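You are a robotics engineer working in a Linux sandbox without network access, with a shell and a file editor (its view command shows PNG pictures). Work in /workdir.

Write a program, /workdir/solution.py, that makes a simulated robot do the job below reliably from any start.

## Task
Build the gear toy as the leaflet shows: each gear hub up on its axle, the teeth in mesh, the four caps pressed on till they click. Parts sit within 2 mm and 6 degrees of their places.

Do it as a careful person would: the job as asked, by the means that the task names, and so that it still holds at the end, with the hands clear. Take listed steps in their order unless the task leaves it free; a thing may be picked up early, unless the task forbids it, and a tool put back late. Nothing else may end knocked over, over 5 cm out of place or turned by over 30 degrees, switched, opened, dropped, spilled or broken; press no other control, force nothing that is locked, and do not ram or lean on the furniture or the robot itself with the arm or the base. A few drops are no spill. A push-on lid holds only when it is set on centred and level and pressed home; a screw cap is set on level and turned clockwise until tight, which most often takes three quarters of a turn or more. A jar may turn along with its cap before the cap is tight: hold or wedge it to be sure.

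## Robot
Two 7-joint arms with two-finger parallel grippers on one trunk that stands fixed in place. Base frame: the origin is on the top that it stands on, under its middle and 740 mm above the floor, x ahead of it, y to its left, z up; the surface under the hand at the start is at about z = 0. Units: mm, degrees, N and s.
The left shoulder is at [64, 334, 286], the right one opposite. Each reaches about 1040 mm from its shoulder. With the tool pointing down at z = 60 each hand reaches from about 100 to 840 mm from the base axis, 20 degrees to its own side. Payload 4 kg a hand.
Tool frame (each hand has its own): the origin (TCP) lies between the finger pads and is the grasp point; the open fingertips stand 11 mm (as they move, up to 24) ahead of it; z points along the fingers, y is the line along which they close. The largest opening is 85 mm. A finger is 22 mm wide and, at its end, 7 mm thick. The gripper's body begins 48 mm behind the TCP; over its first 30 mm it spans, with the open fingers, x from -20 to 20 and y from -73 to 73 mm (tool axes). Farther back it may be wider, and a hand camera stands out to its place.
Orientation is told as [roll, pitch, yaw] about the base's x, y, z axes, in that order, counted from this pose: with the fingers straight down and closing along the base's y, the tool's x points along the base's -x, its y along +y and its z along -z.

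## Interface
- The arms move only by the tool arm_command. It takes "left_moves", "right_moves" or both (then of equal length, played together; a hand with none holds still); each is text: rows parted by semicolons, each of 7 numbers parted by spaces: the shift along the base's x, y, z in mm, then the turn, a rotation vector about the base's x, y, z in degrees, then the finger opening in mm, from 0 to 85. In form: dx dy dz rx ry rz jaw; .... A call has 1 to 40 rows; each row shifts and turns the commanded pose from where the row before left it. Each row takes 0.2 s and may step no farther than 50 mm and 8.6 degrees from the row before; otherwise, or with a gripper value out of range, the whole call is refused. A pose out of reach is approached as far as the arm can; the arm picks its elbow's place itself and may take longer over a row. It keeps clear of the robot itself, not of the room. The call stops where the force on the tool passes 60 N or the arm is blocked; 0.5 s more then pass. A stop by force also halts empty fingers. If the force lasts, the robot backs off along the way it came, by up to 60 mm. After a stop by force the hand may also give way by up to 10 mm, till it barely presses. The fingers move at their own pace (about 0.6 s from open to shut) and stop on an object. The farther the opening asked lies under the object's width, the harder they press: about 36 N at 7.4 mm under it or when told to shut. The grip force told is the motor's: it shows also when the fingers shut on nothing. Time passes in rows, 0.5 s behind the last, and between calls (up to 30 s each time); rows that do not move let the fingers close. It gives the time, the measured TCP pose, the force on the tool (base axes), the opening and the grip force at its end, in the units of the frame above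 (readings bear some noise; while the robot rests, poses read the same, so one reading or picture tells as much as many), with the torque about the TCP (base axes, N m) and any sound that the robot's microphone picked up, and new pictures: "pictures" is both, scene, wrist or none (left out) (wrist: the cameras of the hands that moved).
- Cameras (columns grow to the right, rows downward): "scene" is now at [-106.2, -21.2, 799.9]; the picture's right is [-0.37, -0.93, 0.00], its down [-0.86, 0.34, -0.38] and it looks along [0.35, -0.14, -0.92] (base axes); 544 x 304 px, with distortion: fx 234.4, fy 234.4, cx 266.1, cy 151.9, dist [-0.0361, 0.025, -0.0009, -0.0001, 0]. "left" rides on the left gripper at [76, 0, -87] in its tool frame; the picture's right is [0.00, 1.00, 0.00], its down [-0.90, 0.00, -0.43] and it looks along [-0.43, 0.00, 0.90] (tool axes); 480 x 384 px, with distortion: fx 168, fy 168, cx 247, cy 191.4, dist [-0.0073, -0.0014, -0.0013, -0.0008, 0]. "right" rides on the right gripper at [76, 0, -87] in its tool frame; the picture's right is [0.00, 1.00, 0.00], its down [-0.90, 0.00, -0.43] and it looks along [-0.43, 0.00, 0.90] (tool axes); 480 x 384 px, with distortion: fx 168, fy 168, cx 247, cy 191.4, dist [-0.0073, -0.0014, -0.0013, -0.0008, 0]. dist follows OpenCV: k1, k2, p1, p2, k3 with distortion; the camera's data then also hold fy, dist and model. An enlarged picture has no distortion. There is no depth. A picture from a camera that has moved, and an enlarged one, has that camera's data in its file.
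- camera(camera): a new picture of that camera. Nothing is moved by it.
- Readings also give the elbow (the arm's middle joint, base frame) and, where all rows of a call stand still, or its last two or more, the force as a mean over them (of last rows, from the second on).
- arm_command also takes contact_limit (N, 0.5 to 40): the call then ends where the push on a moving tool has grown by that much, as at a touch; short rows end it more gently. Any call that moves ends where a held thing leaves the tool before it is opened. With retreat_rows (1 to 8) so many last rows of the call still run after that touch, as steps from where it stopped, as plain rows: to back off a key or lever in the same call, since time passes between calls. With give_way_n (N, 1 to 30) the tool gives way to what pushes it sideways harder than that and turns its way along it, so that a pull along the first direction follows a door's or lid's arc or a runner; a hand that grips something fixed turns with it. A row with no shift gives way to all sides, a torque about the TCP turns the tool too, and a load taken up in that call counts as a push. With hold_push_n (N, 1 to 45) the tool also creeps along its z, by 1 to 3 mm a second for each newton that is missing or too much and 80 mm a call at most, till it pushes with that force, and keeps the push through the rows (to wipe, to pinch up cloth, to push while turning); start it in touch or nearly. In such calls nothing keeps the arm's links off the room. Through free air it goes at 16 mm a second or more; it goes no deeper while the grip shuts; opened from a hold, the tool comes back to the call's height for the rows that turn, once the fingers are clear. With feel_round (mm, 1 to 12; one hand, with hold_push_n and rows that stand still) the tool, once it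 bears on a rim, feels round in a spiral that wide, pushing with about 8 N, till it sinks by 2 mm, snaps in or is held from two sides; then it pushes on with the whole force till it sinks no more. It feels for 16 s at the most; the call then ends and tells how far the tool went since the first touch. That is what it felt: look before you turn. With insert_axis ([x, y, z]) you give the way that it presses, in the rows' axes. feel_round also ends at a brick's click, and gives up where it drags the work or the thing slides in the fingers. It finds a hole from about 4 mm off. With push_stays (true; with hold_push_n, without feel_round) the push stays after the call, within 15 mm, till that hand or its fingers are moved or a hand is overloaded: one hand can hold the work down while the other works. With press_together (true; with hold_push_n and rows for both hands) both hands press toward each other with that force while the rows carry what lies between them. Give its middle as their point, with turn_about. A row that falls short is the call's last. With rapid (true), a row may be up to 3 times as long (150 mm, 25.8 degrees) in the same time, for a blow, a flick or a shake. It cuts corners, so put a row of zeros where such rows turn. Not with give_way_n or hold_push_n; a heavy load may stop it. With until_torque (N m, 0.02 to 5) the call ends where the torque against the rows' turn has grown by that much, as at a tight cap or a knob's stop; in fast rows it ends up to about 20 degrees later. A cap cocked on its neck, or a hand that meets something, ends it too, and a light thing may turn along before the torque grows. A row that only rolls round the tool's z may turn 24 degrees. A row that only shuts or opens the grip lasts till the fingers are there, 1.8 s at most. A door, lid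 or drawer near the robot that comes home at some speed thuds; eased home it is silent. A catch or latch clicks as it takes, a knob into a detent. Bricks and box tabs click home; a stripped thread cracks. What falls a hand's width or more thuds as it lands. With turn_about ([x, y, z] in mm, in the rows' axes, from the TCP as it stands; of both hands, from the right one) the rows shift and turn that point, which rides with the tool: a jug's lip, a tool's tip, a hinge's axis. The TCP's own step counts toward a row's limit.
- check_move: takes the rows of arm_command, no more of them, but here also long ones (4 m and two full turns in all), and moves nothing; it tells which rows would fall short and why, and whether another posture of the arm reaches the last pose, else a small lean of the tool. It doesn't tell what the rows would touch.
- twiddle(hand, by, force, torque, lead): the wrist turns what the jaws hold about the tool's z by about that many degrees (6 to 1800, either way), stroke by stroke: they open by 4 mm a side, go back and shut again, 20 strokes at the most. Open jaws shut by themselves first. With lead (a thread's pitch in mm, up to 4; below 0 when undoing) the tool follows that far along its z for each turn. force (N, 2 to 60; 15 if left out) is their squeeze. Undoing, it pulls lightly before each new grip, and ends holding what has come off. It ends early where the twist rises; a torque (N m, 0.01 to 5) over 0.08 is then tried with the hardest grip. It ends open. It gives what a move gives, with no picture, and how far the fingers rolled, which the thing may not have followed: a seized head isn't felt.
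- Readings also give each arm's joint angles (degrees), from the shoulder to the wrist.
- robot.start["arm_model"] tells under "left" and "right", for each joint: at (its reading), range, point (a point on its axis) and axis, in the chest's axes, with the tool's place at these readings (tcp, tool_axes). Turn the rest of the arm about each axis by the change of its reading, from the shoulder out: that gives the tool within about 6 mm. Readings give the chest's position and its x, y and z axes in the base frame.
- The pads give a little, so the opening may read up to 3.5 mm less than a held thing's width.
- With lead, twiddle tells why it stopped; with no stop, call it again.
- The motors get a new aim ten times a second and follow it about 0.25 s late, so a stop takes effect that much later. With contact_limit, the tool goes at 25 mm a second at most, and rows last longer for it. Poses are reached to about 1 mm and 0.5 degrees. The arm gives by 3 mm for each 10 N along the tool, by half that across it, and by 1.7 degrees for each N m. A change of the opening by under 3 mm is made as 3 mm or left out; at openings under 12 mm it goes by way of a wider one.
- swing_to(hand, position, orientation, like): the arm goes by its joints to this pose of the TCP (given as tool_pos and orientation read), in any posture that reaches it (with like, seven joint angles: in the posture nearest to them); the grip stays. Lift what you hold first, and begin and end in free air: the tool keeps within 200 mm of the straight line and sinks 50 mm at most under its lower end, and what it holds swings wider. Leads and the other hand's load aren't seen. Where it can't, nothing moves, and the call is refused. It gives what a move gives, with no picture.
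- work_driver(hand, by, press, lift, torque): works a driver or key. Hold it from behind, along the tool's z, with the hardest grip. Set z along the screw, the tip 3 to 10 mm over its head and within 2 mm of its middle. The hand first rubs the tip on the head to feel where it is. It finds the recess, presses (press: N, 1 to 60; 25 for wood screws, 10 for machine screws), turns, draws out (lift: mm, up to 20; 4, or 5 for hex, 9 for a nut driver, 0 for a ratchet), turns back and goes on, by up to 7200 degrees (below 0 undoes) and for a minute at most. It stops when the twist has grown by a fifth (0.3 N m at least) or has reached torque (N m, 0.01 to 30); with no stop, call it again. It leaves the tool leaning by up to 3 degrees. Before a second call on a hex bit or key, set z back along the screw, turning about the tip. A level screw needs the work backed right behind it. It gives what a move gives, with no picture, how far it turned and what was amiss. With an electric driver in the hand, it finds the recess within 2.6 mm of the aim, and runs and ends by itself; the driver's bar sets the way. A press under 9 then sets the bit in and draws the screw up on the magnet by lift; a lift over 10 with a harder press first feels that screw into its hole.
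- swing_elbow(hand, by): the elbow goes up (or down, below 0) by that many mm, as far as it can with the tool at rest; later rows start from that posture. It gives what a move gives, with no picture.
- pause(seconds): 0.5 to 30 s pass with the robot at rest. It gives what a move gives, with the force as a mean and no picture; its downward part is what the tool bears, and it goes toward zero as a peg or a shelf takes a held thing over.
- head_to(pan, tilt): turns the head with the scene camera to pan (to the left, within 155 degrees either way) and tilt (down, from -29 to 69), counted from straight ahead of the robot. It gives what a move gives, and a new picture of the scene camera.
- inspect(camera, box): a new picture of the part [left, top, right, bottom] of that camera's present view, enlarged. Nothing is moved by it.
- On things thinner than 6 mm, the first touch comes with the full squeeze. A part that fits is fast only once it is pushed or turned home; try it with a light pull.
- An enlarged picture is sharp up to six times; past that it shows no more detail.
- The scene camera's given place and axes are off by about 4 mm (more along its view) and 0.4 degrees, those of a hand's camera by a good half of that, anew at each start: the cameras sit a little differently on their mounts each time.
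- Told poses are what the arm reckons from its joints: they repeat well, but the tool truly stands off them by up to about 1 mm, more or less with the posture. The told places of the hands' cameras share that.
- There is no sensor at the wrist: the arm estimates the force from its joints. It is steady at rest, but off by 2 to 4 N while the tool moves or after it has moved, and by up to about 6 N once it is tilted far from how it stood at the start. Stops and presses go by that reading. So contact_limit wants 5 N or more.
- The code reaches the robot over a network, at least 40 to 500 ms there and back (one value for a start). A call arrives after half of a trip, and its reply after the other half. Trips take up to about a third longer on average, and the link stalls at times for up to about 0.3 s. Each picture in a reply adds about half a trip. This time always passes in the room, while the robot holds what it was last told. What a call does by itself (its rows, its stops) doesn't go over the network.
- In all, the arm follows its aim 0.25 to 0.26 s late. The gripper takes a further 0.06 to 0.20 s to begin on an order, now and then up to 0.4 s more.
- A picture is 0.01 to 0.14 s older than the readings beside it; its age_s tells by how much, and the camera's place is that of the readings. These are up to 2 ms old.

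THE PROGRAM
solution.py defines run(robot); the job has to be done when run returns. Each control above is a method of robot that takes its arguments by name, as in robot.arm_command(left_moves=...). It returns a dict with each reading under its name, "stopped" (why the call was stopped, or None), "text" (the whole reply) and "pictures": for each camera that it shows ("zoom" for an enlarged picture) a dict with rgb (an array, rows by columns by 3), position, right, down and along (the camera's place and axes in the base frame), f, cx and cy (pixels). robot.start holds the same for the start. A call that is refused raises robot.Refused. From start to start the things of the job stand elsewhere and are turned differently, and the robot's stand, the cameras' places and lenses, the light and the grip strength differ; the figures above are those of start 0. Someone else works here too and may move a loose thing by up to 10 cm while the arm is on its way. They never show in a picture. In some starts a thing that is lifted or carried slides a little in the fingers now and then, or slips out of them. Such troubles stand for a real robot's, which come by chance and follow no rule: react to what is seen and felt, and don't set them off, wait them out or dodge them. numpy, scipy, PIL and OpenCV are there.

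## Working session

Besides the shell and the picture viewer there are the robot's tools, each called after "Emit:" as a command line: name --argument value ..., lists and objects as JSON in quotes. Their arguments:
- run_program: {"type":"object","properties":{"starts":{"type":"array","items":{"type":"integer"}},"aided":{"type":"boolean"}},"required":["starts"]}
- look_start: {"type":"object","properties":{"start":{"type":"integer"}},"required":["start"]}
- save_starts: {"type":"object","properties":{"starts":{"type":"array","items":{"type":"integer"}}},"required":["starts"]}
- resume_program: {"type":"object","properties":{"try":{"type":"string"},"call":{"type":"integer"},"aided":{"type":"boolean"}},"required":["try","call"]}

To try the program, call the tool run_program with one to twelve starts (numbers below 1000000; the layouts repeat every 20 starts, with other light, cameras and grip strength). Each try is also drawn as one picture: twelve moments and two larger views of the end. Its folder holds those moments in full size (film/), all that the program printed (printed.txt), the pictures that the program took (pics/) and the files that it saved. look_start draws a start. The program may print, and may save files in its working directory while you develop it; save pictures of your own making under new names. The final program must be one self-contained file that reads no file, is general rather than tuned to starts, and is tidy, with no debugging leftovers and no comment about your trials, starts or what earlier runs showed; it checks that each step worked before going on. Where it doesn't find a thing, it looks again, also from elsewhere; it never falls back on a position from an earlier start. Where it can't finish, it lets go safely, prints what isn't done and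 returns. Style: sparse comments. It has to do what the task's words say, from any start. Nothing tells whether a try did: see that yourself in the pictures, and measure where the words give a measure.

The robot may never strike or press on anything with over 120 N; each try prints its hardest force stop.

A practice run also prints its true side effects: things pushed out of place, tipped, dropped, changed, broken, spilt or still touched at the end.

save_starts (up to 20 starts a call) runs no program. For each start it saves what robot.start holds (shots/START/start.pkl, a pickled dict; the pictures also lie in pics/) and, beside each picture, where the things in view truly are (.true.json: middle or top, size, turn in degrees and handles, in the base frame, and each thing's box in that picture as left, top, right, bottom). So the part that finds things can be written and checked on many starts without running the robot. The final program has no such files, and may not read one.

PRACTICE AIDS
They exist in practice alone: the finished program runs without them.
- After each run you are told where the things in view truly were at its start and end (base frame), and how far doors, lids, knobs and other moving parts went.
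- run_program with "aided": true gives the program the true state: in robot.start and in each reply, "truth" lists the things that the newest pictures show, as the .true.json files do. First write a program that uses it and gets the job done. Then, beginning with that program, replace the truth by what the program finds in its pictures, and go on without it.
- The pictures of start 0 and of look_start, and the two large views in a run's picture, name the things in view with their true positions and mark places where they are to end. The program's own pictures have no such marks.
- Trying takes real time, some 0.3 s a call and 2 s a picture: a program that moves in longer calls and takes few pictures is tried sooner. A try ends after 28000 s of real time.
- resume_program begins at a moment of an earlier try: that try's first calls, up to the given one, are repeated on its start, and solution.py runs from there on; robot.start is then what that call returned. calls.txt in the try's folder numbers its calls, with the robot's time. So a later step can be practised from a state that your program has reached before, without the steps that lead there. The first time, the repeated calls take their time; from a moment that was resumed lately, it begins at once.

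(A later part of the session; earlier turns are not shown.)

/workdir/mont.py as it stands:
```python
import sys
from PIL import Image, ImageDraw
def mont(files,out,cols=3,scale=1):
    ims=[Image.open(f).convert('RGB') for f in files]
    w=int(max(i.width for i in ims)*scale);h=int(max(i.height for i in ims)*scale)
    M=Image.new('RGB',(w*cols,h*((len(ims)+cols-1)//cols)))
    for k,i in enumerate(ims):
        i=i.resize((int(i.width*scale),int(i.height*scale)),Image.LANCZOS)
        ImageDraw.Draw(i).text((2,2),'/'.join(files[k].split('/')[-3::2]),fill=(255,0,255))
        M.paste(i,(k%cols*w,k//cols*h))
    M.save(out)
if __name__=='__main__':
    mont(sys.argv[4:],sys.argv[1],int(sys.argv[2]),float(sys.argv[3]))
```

Emit:
run_program --starts '[0,12,13,18,5,14]'

```text
start 0: the program ran to its end; ended at 24 s after 11 calls; force stops 0; side effects: none; picture: runs/007_start0/film.png
truly, at the start (base frame, mm): gear board middle [294.0, -111.0, 26.0], turned -87.0 degrees; red gear middle [419.0, -17.0, 17.0], turned -172.0 degrees; yellow gear middle [261.0, -468.0, 10.0], turned 150.0 degrees; blue gear middle [324.0, 120.0, 10.0], turned -165.0 degrees; green gear middle [212.0, 144.0, 10.0], turned -110.0 degrees; axle cap middle [289.0, 256.0, 9.0], turned -174.0 degrees; axle cap middle [423.0, -90.0, 9.0], turned -97.0 degrees; axle cap middle [164.0, -368.0, 9.0], turned 70.0 degrees; axle cap middle [122.0, -125.0, 9.0], turned -82.0 degrees; leaflet middle [579.0, -100.0, 133.0], turned -90.0 degrees
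truly, at the end (base frame, mm): gear board middle [294.0, -111.0, 26.0], turned -87.0 degrees; red gear middle [419.0, -17.0, 17.0], turned -172.0 degrees; yellow gear middle [261.0, -468.0, 10.0], turned 150.0 degrees; blue gear middle [324.0, 120.0, 10.0], turned -165.0 degrees; green gear middle [212.0, 144.0, 10.0], turned -110.0 degrees; axle cap middle [289.0, 256.0, 9.0], turned -174.0 degrees; axle cap middle [423.0, -90.0, 9.0], turned -97.0 degrees; axle cap middle [164.0, -368.0, 9.0], turned 70.0 degrees; axle cap middle [122.0, -125.0, 9.0], turned -82.0 degrees; lantern rib middle [315.0, 523.0, 75.0], turned -90.0 degrees; lantern rib middle [360.0, 523.0, 75.0], turned -90.0 degrees; lantern rib middle [270.0, 523.0, 75.0], turned -90.0 degrees; top plate middle [325.0, 385.0, 24.0], turned -86.0 degrees; lantern base middle [285.0, 700.0, 78.0], turned -90.0 degrees; leaflet middle [579.0, 700.0, 133.0], turned -90.0 degrees
left 1.0 46.400000000000006 (np.float64(590.3017178528282), array([163.23578862, 218.55952391, 678.36056737]), np.float64(47.15058553117065)) [ 48.1  21.1   1.7  74.3  -0.6  84.7 133.6] [ 47.   21.1   0.   74.2  -0.   84.7 133. ]
[  4.2   0.3  40.1  98.4  -0.2  81.3 133.7] None [322.7 513.2 349.6]
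True [  1.7   0.4  37.6  98.2  -0.1  81.6 -88.9] [-35.2   1.2   0.   97.3  -0.   81.4 -89.8] 268.9 (np.float64(492.4433876091748), array([ 67.72840848, 335.32329693, 706.5933387 ]), np.float64(270.0))
right -1.0 38.69999999999999 (np.float64(530.2137128554862), array([ 211.85298497, -390.58240164,  673.61050351]), np.float64(21.69176765288445)) [   5.7   26.    41.3   90.   -17.8   70.8 -141.3] [ -21.9   22.8    0.    88.9    0.    68.2 -158.1]
[ 1.130e+01  0.000e+00  4.710e+01  9.870e+01  1.000e-01  8.120e+01
 -1.576e+02] None [ 321.9 -513.7  349.6]
True [-32.8   1.1   2.4  97.4   0.1  81.3 -89.9] [-35.2   1.3   0.   97.3   0.   81.4 -89.8] 90.1 (np.float64(492.4433876091748), array([  67.59640848, -335.54729693,  706.5933387 ]), np.float64(90.00000000000001))

start 12: the program ran to its end; ended at 39 s after 11 calls; force stops 0; side effects: none; picture: runs/007_start12/film.png
truly, at the start (base frame, mm): gear board middle [235.0, -50.0, 26.0], turned -90.0 degrees; red gear middle [361.0, -16.0, 17.0], turned -36.0 degrees; yellow gear middle [337.0, -215.0, 10.0], turned -57.0 degrees; blue gear middle [45.0, 135.0, 10.0], turned -67.0 degrees; green gear middle [313.0, 175.0, 10.0], turned -44.0 degrees; axle cap middle [388.0, 92.0, 9.0], turned -12.0 degrees; axle cap middle [173.0, 327.0, 9.0], turned 86.0 degrees; axle cap middle [99.0, -50.0, 9.0], turned 179.0 degrees; axle cap middle [122.0, 18.0, 9.0], turned -37.0 degrees; leaflet middle [529.0, -50.0, 133.0], turned -90.0 degrees; top plate middle [275.0, 435.0, 24.0], turned -86.0 degrees; lantern rib middle [310.0, 573.0, 75.0], turned -90.0 degrees; lantern rib middle [265.0, 573.0, 75.0], turned -90.0 degrees
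truly, at the end (base frame, mm): gear board middle [235.0, -50.0, 26.0], turned -90.0 degrees; red gear middle [361.0, -16.0, 17.0], turned -36.0 degrees; yellow gear middle [337.0, -215.0, 10.0], turned -57.0 degrees; blue gear middle [45.0, 135.0, 10.0], turned -67.0 degrees; green gear middle [313.0, 175.0, 10.0], turned -44.0 degrees; axle cap middle [388.0, 92.0, 9.0], turned -12.0 degrees; axle cap middle [173.0, 327.0, 9.0], turned 86.0 degrees; axle cap middle [99.0, -50.0, 9.0], turned 179.0 degrees; axle cap middle [122.0, 18.0, 9.0], turned -37.0 degrees; lantern rib middle [310.0, 573.0, 75.0], turned -90.0 degrees; lantern rib middle [265.0, 573.0, 75.0], turned -90.0 degrees; lantern rib middle [220.0, 573.0, 75.0], turned -90.0 degrees; top plate middle [275.0, 435.0, 24.0], turned -86.0 degrees; leaflet middle [529.0, 750.0, 133.0], turned -90.0 degrees; lantern base middle [235.0, 750.0, 78.0], turned -90.0 degrees
left 1.0 49.400000000000006 (np.float64(479.75912466570145), array([124.63904544, 308.70430753, 701.17361678]), np.float64(18.242553371934235)) [-36.4  28.3 -80.6  98.5  28.6  78.  130.6] [ 18.    9.3   0.  100.   -0.   70.7 162. ]
[-103.2   25.5  -97.3   95.8   25.1   87.9  130.6] None [321.8 513.5 350.1]
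True [-47.3   1.7 -12.5  96.9   0.3  81.5 -90. ] [-35.3   1.2   0.   97.3  -0.   81.4 -89.7] 270.0 (np.float64(492.4433876091748), array([ 67.82840848, 335.42329693, 706.5933387 ]), np.float64(270.0))
right -1.0 321.5 (np.float64(595.2041499351294), array([ 189.34327139, -246.95501503,  677.61297213]), np.float64(327.3069893162323)) [ 20.9  22.7 -18.4  72.3   7.   86.2 141.5] [ 32.5  21.4   0.   72.9  -0.   85.8 147.5]
[-21.4   1.   14.4  97.6  -0.4  81.5 148.3] None [ 322.3 -513.8  350. ]
True [-18.5   0.6  17.1  98.1  -0.3  81.1 -89.2] [-35.2   1.3   0.   97.3  -0.   81.4 -89.8] 90.8 (np.float64(492.4433876091748), array([  67.69640848, -335.44729693,  706.5933387 ]), np.float64(90.00000000000001))

start 13: the program ran to its end; ended at 35 s after 11 calls; force stops 0; side effects: none; picture: runs/007_start13/film.png
truly, at the start (base frame, mm): gear board middle [301.0, -17.0, 26.0], turned -85.0 degrees; red gear middle [394.0, -208.0, 17.0], turned -113.0 degrees; yellow gear middle [211.0, -285.0, 10.0], turned 132.0 degrees; blue gear middle [374.0, 289.0, 10.0], turned -161.0 degrees; green gear middle [193.0, 204.0, 10.0], turned -10.0 degrees; axle cap middle [330.0, 209.0, 9.0], turned 60.0 degrees; axle cap middle [444.0, 37.0, 9.0], turned 143.0 degrees; axle cap middle [284.0, -324.0, 9.0], turned 46.0 degrees; leaflet middle [630.0, -35.0, 133.0], turned -91.0 degrees; top plate middle [375.0, 435.0, 24.0], turned -86.0 degrees
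truly, at the end (base frame, mm): gear board middle [301.0, -17.0, 26.0], turned -85.0 degrees; red gear middle [394.0, -208.0, 17.0], turned -113.0 degrees; yellow gear middle [211.0, -285.0, 10.0], turned 132.0 degrees; blue gear middle [374.0, 289.0, 10.0], turned -161.0 degrees; green gear middle [193.0, 204.0, 10.0], turned -10.0 degrees; axle cap middle [330.0, 209.0, 9.0], turned 60.0 degrees; axle cap middle [444.0, 37.0, 9.0], turned 143.0 degrees; axle cap middle [284.0, -324.0, 9.0], turned 46.0 degrees; axle cap middle [162.0, -137.0, 9.0], turned -90.0 degrees; lantern rib middle [320.0, 573.0, 75.0], turned -90.0 degrees; lantern rib middle [365.0, 573.0, 75.0], turned -90.0 degrees; lantern rib middle [410.0, 573.0, 75.0], turned -90.0 degrees; top plate middle [375.0, 435.0, 24.0], turned -86.0 degrees; lantern base middle [335.0, 750.0, 78.0], turned -90.0 degrees
left 1.0 37.19999999999999 (np.float64(529.1208940308443), array([160.47888842, 281.67054551, 692.03423573]), np.float64(25.740952432626145)) [ -1.3  19.2 -37.3  88.1  11.8  76.7 142.8] [ 25.5  15.3   0.   89.2   0.   75.5 154.5]
[-4.110e+01  1.500e+00 -5.700e+00  9.720e+01 -1.000e-01  8.140e+01
  1.546e+02] None [321.5 514.2 349.6]
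True [-33.6   1.1   1.9  97.5  -0.2  81.2 -89.3] [-35.2   1.2   0.   97.4   0.   81.4 -89.8] 269.3 (np.float64(492.2154000028849), array([ 68.06527773, 335.44911306, 706.89232294]), np.float64(270.0))
right -1.0 316.7 (np.float64(528.6261785570734), array([ 175.9769775 , -311.75556968,  690.33662624]), np.float64(351.31847516608383)) [-36.4  36.6 -79.3  87.7  35.9  85.1 136.7] [  8.8  16.2   0.   89.3  -0.3  74.3 171.5]
[-102.7   27.7  -99.7   96.1   27.2   88.8  137.4] None [ 321.5 -513.1  349.5]
True [-44.4   1.5  -9.5  97.    0.3  81.5 -90.1] [-35.2   1.3   0.   97.4   0.   81.4 -89.8] 89.9 (np.float64(492.2154000028849), array([  67.93327773, -335.47311306,  706.89232294]), np.float64(90.0))

start 18: the program ran to its end; ended at 35 s after 11 calls; force stops 0; side effects: none; picture: runs/007_start18/film.png
truly, at the start (base frame, mm): gear board middle [128.0, 0.0, 26.0], turned 92.0 degrees; red gear middle [347.0, -132.0, 17.0], turned 28.0 degrees; yellow gear middle [303.0, 35.0, 10.0], turned 177.0 degrees; blue gear middle [299.0, 136.0, 10.0], turned -39.0 degrees; green gear middle [106.0, 204.0, 10.0], turned 14.0 degrees; axle cap middle [405.0, 3.0, 9.0], turned 24.0 degrees; axle cap middle [171.0, 178.0, 9.0], turned -52.0 degrees; axle cap middle [115.0, -210.0, 9.0], turned 118.0 degrees; axle cap middle [287.0, -241.0, 9.0], turned 128.0 degrees; leaflet middle [529.0, 50.0, 133.0], turned -90.0 degrees
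truly, at the end (base frame, mm): gear board middle [128.0, 0.0, 26.0], turned 92.0 degrees; red gear middle [347.0, -132.0, 17.0], turned 28.0 degrees; yellow gear middle [303.0, 35.0, 10.0], turned 177.0 degrees; blue gear middle [299.0, 136.0, 10.0], turned -39.0 degrees; green gear middle [106.0, 204.0, 10.0], turned 14.0 degrees; axle cap middle [405.0, 3.0, 9.0], turned 24.0 degrees; axle cap middle [171.0, 178.0, 9.0], turned -52.0 degrees; axle cap middle [115.0, -210.0, 9.0], turned 118.0 degrees; axle cap middle [287.0, -241.0, 9.0], turned 128.0 degrees; lantern rib middle [310.0, 673.0, 75.0], turned -90.0 degrees; lantern rib middle [265.0, 673.0, 75.0], turned -90.0 degrees; lantern rib middle [220.0, 673.0, 75.0], turned -90.0 degrees; top plate middle [275.0, 535.0, 24.0], turned -86.0 degrees
left 1.0 24.80000000000001 (np.float64(542.9805597337967), array([186.685888  , 304.09506459, 686.6034737 ]), np.float64(11.442167976337725)) [-15.5  22.5 -39.5  84.8  14.3  77.9 155.2] [ 1.140e+01  1.780e+01  0.000e+00  8.600e+01 -1.000e-01  7.620e+01
  1.687e+02]
[-51.9   1.8 -17.1  96.8   0.4  81.5 168.4] None [322.  513.5 350.5]
True [-41.2   1.4  -6.3  97.3   0.3  81.2 -90. ] [-35.3   1.2   0.   97.4   0.   81.4 -89.8] 270.0 (np.float64(492.2913872900886), array([ 67.95296134, 335.44048903, 706.7926628 ]), np.float64(270.0))
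right -1.0 318.2 (np.float64(540.446314170057), array([ 124.1804252 , -278.56542397,  698.79161526]), np.float64(321.2697656726168)) [ 26.8  12.  -14.9  86.2   3.1  82.2 138.2] [ 38.5  11.2   0.   86.6  -0.   82.2 141.5]
[-12.7   0.6  23.1  98.   -0.2  81.5 142.1] None [ 321.3 -513.9  350. ]
True [-11.9   0.7  23.8  98.   -0.3  81.4 -89. ] [-35.2   1.3   0.   97.4  -0.   81.4 -89.8] 91.0 (np.float64(492.2913872900886), array([  67.82096134, -335.46448903,  706.7926628 ]), np.float64(90.00000000000001))

start 5: the program ran to its end; ended at 35 s after 11 calls; force stops 0; side effects: none; picture: runs/007_start5/film.png
truly, at the start (base frame, mm): gear board middle [220.0, 140.0, 26.0], turned 179.0 degrees; red gear middle [423.0, -306.0, 17.0], turned -53.0 degrees; yellow gear middle [14.0, -136.0, 10.0], turned -47.0 degrees; blue gear middle [223.0, -3.0, 10.0], turned 65.0 degrees; green gear middle [325.0, -26.0, 10.0], turned 175.0 degrees; axle cap middle [263.0, 353.0, 9.0], turned -6.0 degrees; axle cap middle [250.0, 269.0, 9.0], turned -180.0 degrees; axle cap middle [285.0, -172.0, 9.0], turned -131.0 degrees; axle cap middle [139.0, -317.0, 9.0], turned 2.0 degrees; leaflet middle [529.0, 40.0, 133.0], turned -91.0 degrees; top plate middle [275.0, 485.0, 24.0], turned -86.0 degrees
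truly, at the end (base frame, mm): gear board middle [220.0, 140.0, 26.0], turned 179.0 degrees; red gear middle [423.0, -306.0, 17.0], turned -53.0 degrees; yellow gear middle [14.0, -136.0, 10.0], turned -47.0 degrees; blue gear middle [223.0, -3.0, 10.0], turned 65.0 degrees; green gear middle [325.0, -26.0, 10.0], turned 175.0 degrees; axle cap middle [263.0, 353.0, 9.0], turned -6.0 degrees; axle cap middle [250.0, 269.0, 9.0], turned -180.0 degrees; axle cap middle [139.0, -317.0, 9.0], turned 2.0 degrees; lantern rib middle [310.0, 623.0, 75.0], turned -90.0 degrees; lantern rib middle [265.0, 623.0, 75.0], turned -90.0 degrees; lantern rib middle [220.0, 623.0, 75.0], turned -90.0 degrees; top plate middle [275.0, 485.0, 24.0], turned -86.0 degrees; leaflet middle [529.0, 800.0, 133.0], turned -90.0 degrees
left 1.0 30.400000000000006 (np.float64(543.7945910911583), array([174.54861985, 310.41375863, 690.51529318]), np.float64(9.588890585751017)) [-28.5  25.7 -58.5  84.4  21.9  82.1 149.6] [  9.4  16.    0.   85.8  -0.   78.2 170.6]
[-76.1   2.9 -42.4  96.4   1.9  81.3 168.9] None [321.7 513.6 350.2]
True [-43.8   1.6  -8.9  97.1   0.3  81.4 -90. ] [-35.3   1.2   0.   97.4  -0.   81.4 -89.7] 270.0 (np.float64(492.2913872900886), array([ 67.65296134, 335.24048903, 706.7926628 ]), np.float64(270.0))
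right -1.0 320.6 (np.float64(490.1811548156701), array([ 168.94029871, -280.78571953,  689.47406646]), np.float64(335.5699626668145)) [ -5.8  21.5 -41.2  96.8  15.4  67.4 140.6] [ 24.2  16.5   0.   97.8   0.2  65.6 155.8]
[-46.1   1.4 -11.4  97.2   0.6  81.4 155.4] None [ 320.7 -513.3  349.7]
True [-38.    1.1  -2.8  97.6   0.   81.  -89.7] [-35.2   1.3   0.   97.4   0.   81.4 -89.8] 90.3 (np.float64(492.2913872900886), array([  67.52096134, -335.66448903,  706.7926628 ]), np.float64(90.00000000000001))

start 14: the program ran to its end; ended at 32 s after 11 calls; force stops 0; side effects: none; picture: runs/007_start14/film.png
truly, at the start (base frame, mm): gear board middle [349.0, 15.0, 26.0], turned 1.0 degrees; red gear middle [94.0, -214.0, 17.0], turned 54.0 degrees; yellow gear middle [244.0, -119.0, 10.0], turned 109.0 degrees; blue gear middle [149.0, 58.0, 10.0], turned 27.0 degrees; green gear middle [240.0, 270.0, 10.0], turned 21.0 degrees; axle cap middle [274.0, 187.0, 9.0], turned 146.0 degrees; axle cap middle [193.0, 406.0, 9.0], turned 126.0 degrees; axle cap middle [118.0, -136.0, 9.0], turned -138.0 degrees; axle cap middle [364.0, -228.0, 9.0], turned 121.0 degrees; leaflet middle [579.0, 0.0, 133.0], turned -90.0 degrees; top plate middle [325.0, 485.0, 24.0], turned -86.0 degrees
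truly, at the end (base frame, mm): gear board middle [349.0, 15.0, 26.0], turned 1.0 degrees; red gear middle [94.0, -214.0, 17.0], turned 54.0 degrees; yellow gear middle [244.0, -119.0, 10.0], turned 109.0 degrees; blue gear middle [149.0, 58.0, 10.0], turned 27.0 degrees; green gear middle [240.0, 270.0, 10.0], turned 21.0 degrees; axle cap middle [274.0, 187.0, 9.0], turned 146.0 degrees; axle cap middle [193.0, 406.0, 9.0], turned 126.0 degrees; axle cap middle [118.0, -136.0, 9.0], turned -138.0 degrees; axle cap middle [364.0, -228.0, 9.0], turned 121.0 degrees; lantern rib middle [315.0, 623.0, 75.0], turned -90.0 degrees; lantern rib middle [360.0, 623.0, 75.0], turned -90.0 degrees; lantern rib middle [270.0, 623.0, 75.0], turned -90.0 degrees; top plate middle [325.0, 485.0, 24.0], turned -86.0 degrees; lantern base middle [285.0, 800.0, 78.0], turned -90.0 degrees
left 1.0 51.30000000000001 (np.float64(492.8181667648175), array([ 80.07272194, 325.48224449, 706.29912972]), np.float64(12.968172619230964)) [-50.1  31.9 -99.9  95.7  31.5  90.3 128.7] [ 12.7   2.8   0.   97.2   0.   79.9 167.3]
[ -96.9   38.1 -108.4   95.9   36.    96.2  120.5] None [322.  513.8 350.3]
True [-47.6   1.4 -12.4  97.1   0.2  81.2 -89.9] [-35.3   1.3   0.   97.3  -0.   81.4 -89.7] 269.9 (np.float64(492.3673831601764), array([ 67.84067159, 335.53188365, 706.69300138]), np.float64(270.0))
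right -1.0 316.7 (np.float64(548.6372744354871), array([ 196.95118526, -244.44391605,  674.59621599]), np.float64(328.04505941223147)) [ 12.4  25.6 -29.8  83.8  12.8  74.1 136.7] [ 31.8  22.5   0.   84.6   0.   72.9 148.2]
[-3.250e+01  1.100e+00  2.900e+00  9.750e+01 -1.000e-01  8.130e+01
  1.486e+02] None [ 322.  -514.1  350.3]
True [-27.4   1.    8.1  97.6   0.   81.4 -89.7] [-35.2   1.2   0.   97.3   0.   81.4 -89.8] 90.3 (np.float64(492.3673831601764), array([  67.70867159, -335.35588365,  706.69300138]), np.float64(90.00000000000001))
```

```bash
cd /workdir; ls runs; ls runs/*start12/pics | grep png | tr '\n' ' '; python3 mont.py pics/a.png 4 0.85 $(ls runs/*start12/pics/*.png runs/*start13/pics/*.png | grep -v 000_) $(ls runs/*start{18,5,14}/pics/*scene.png | grep -v 000_)
```

```text
002_start1
003_start0
004_start0
005_start0
006_start0
007_start0
007_start12
007_start13
007_start14
007_start18
007_start5
000_left.png 000_right.png 000_scene.png 007_scene.png 008_zoom.png 009_zoom.png 010_zoom.png 011_zoom.png 012_left.png 013_right.png 
```

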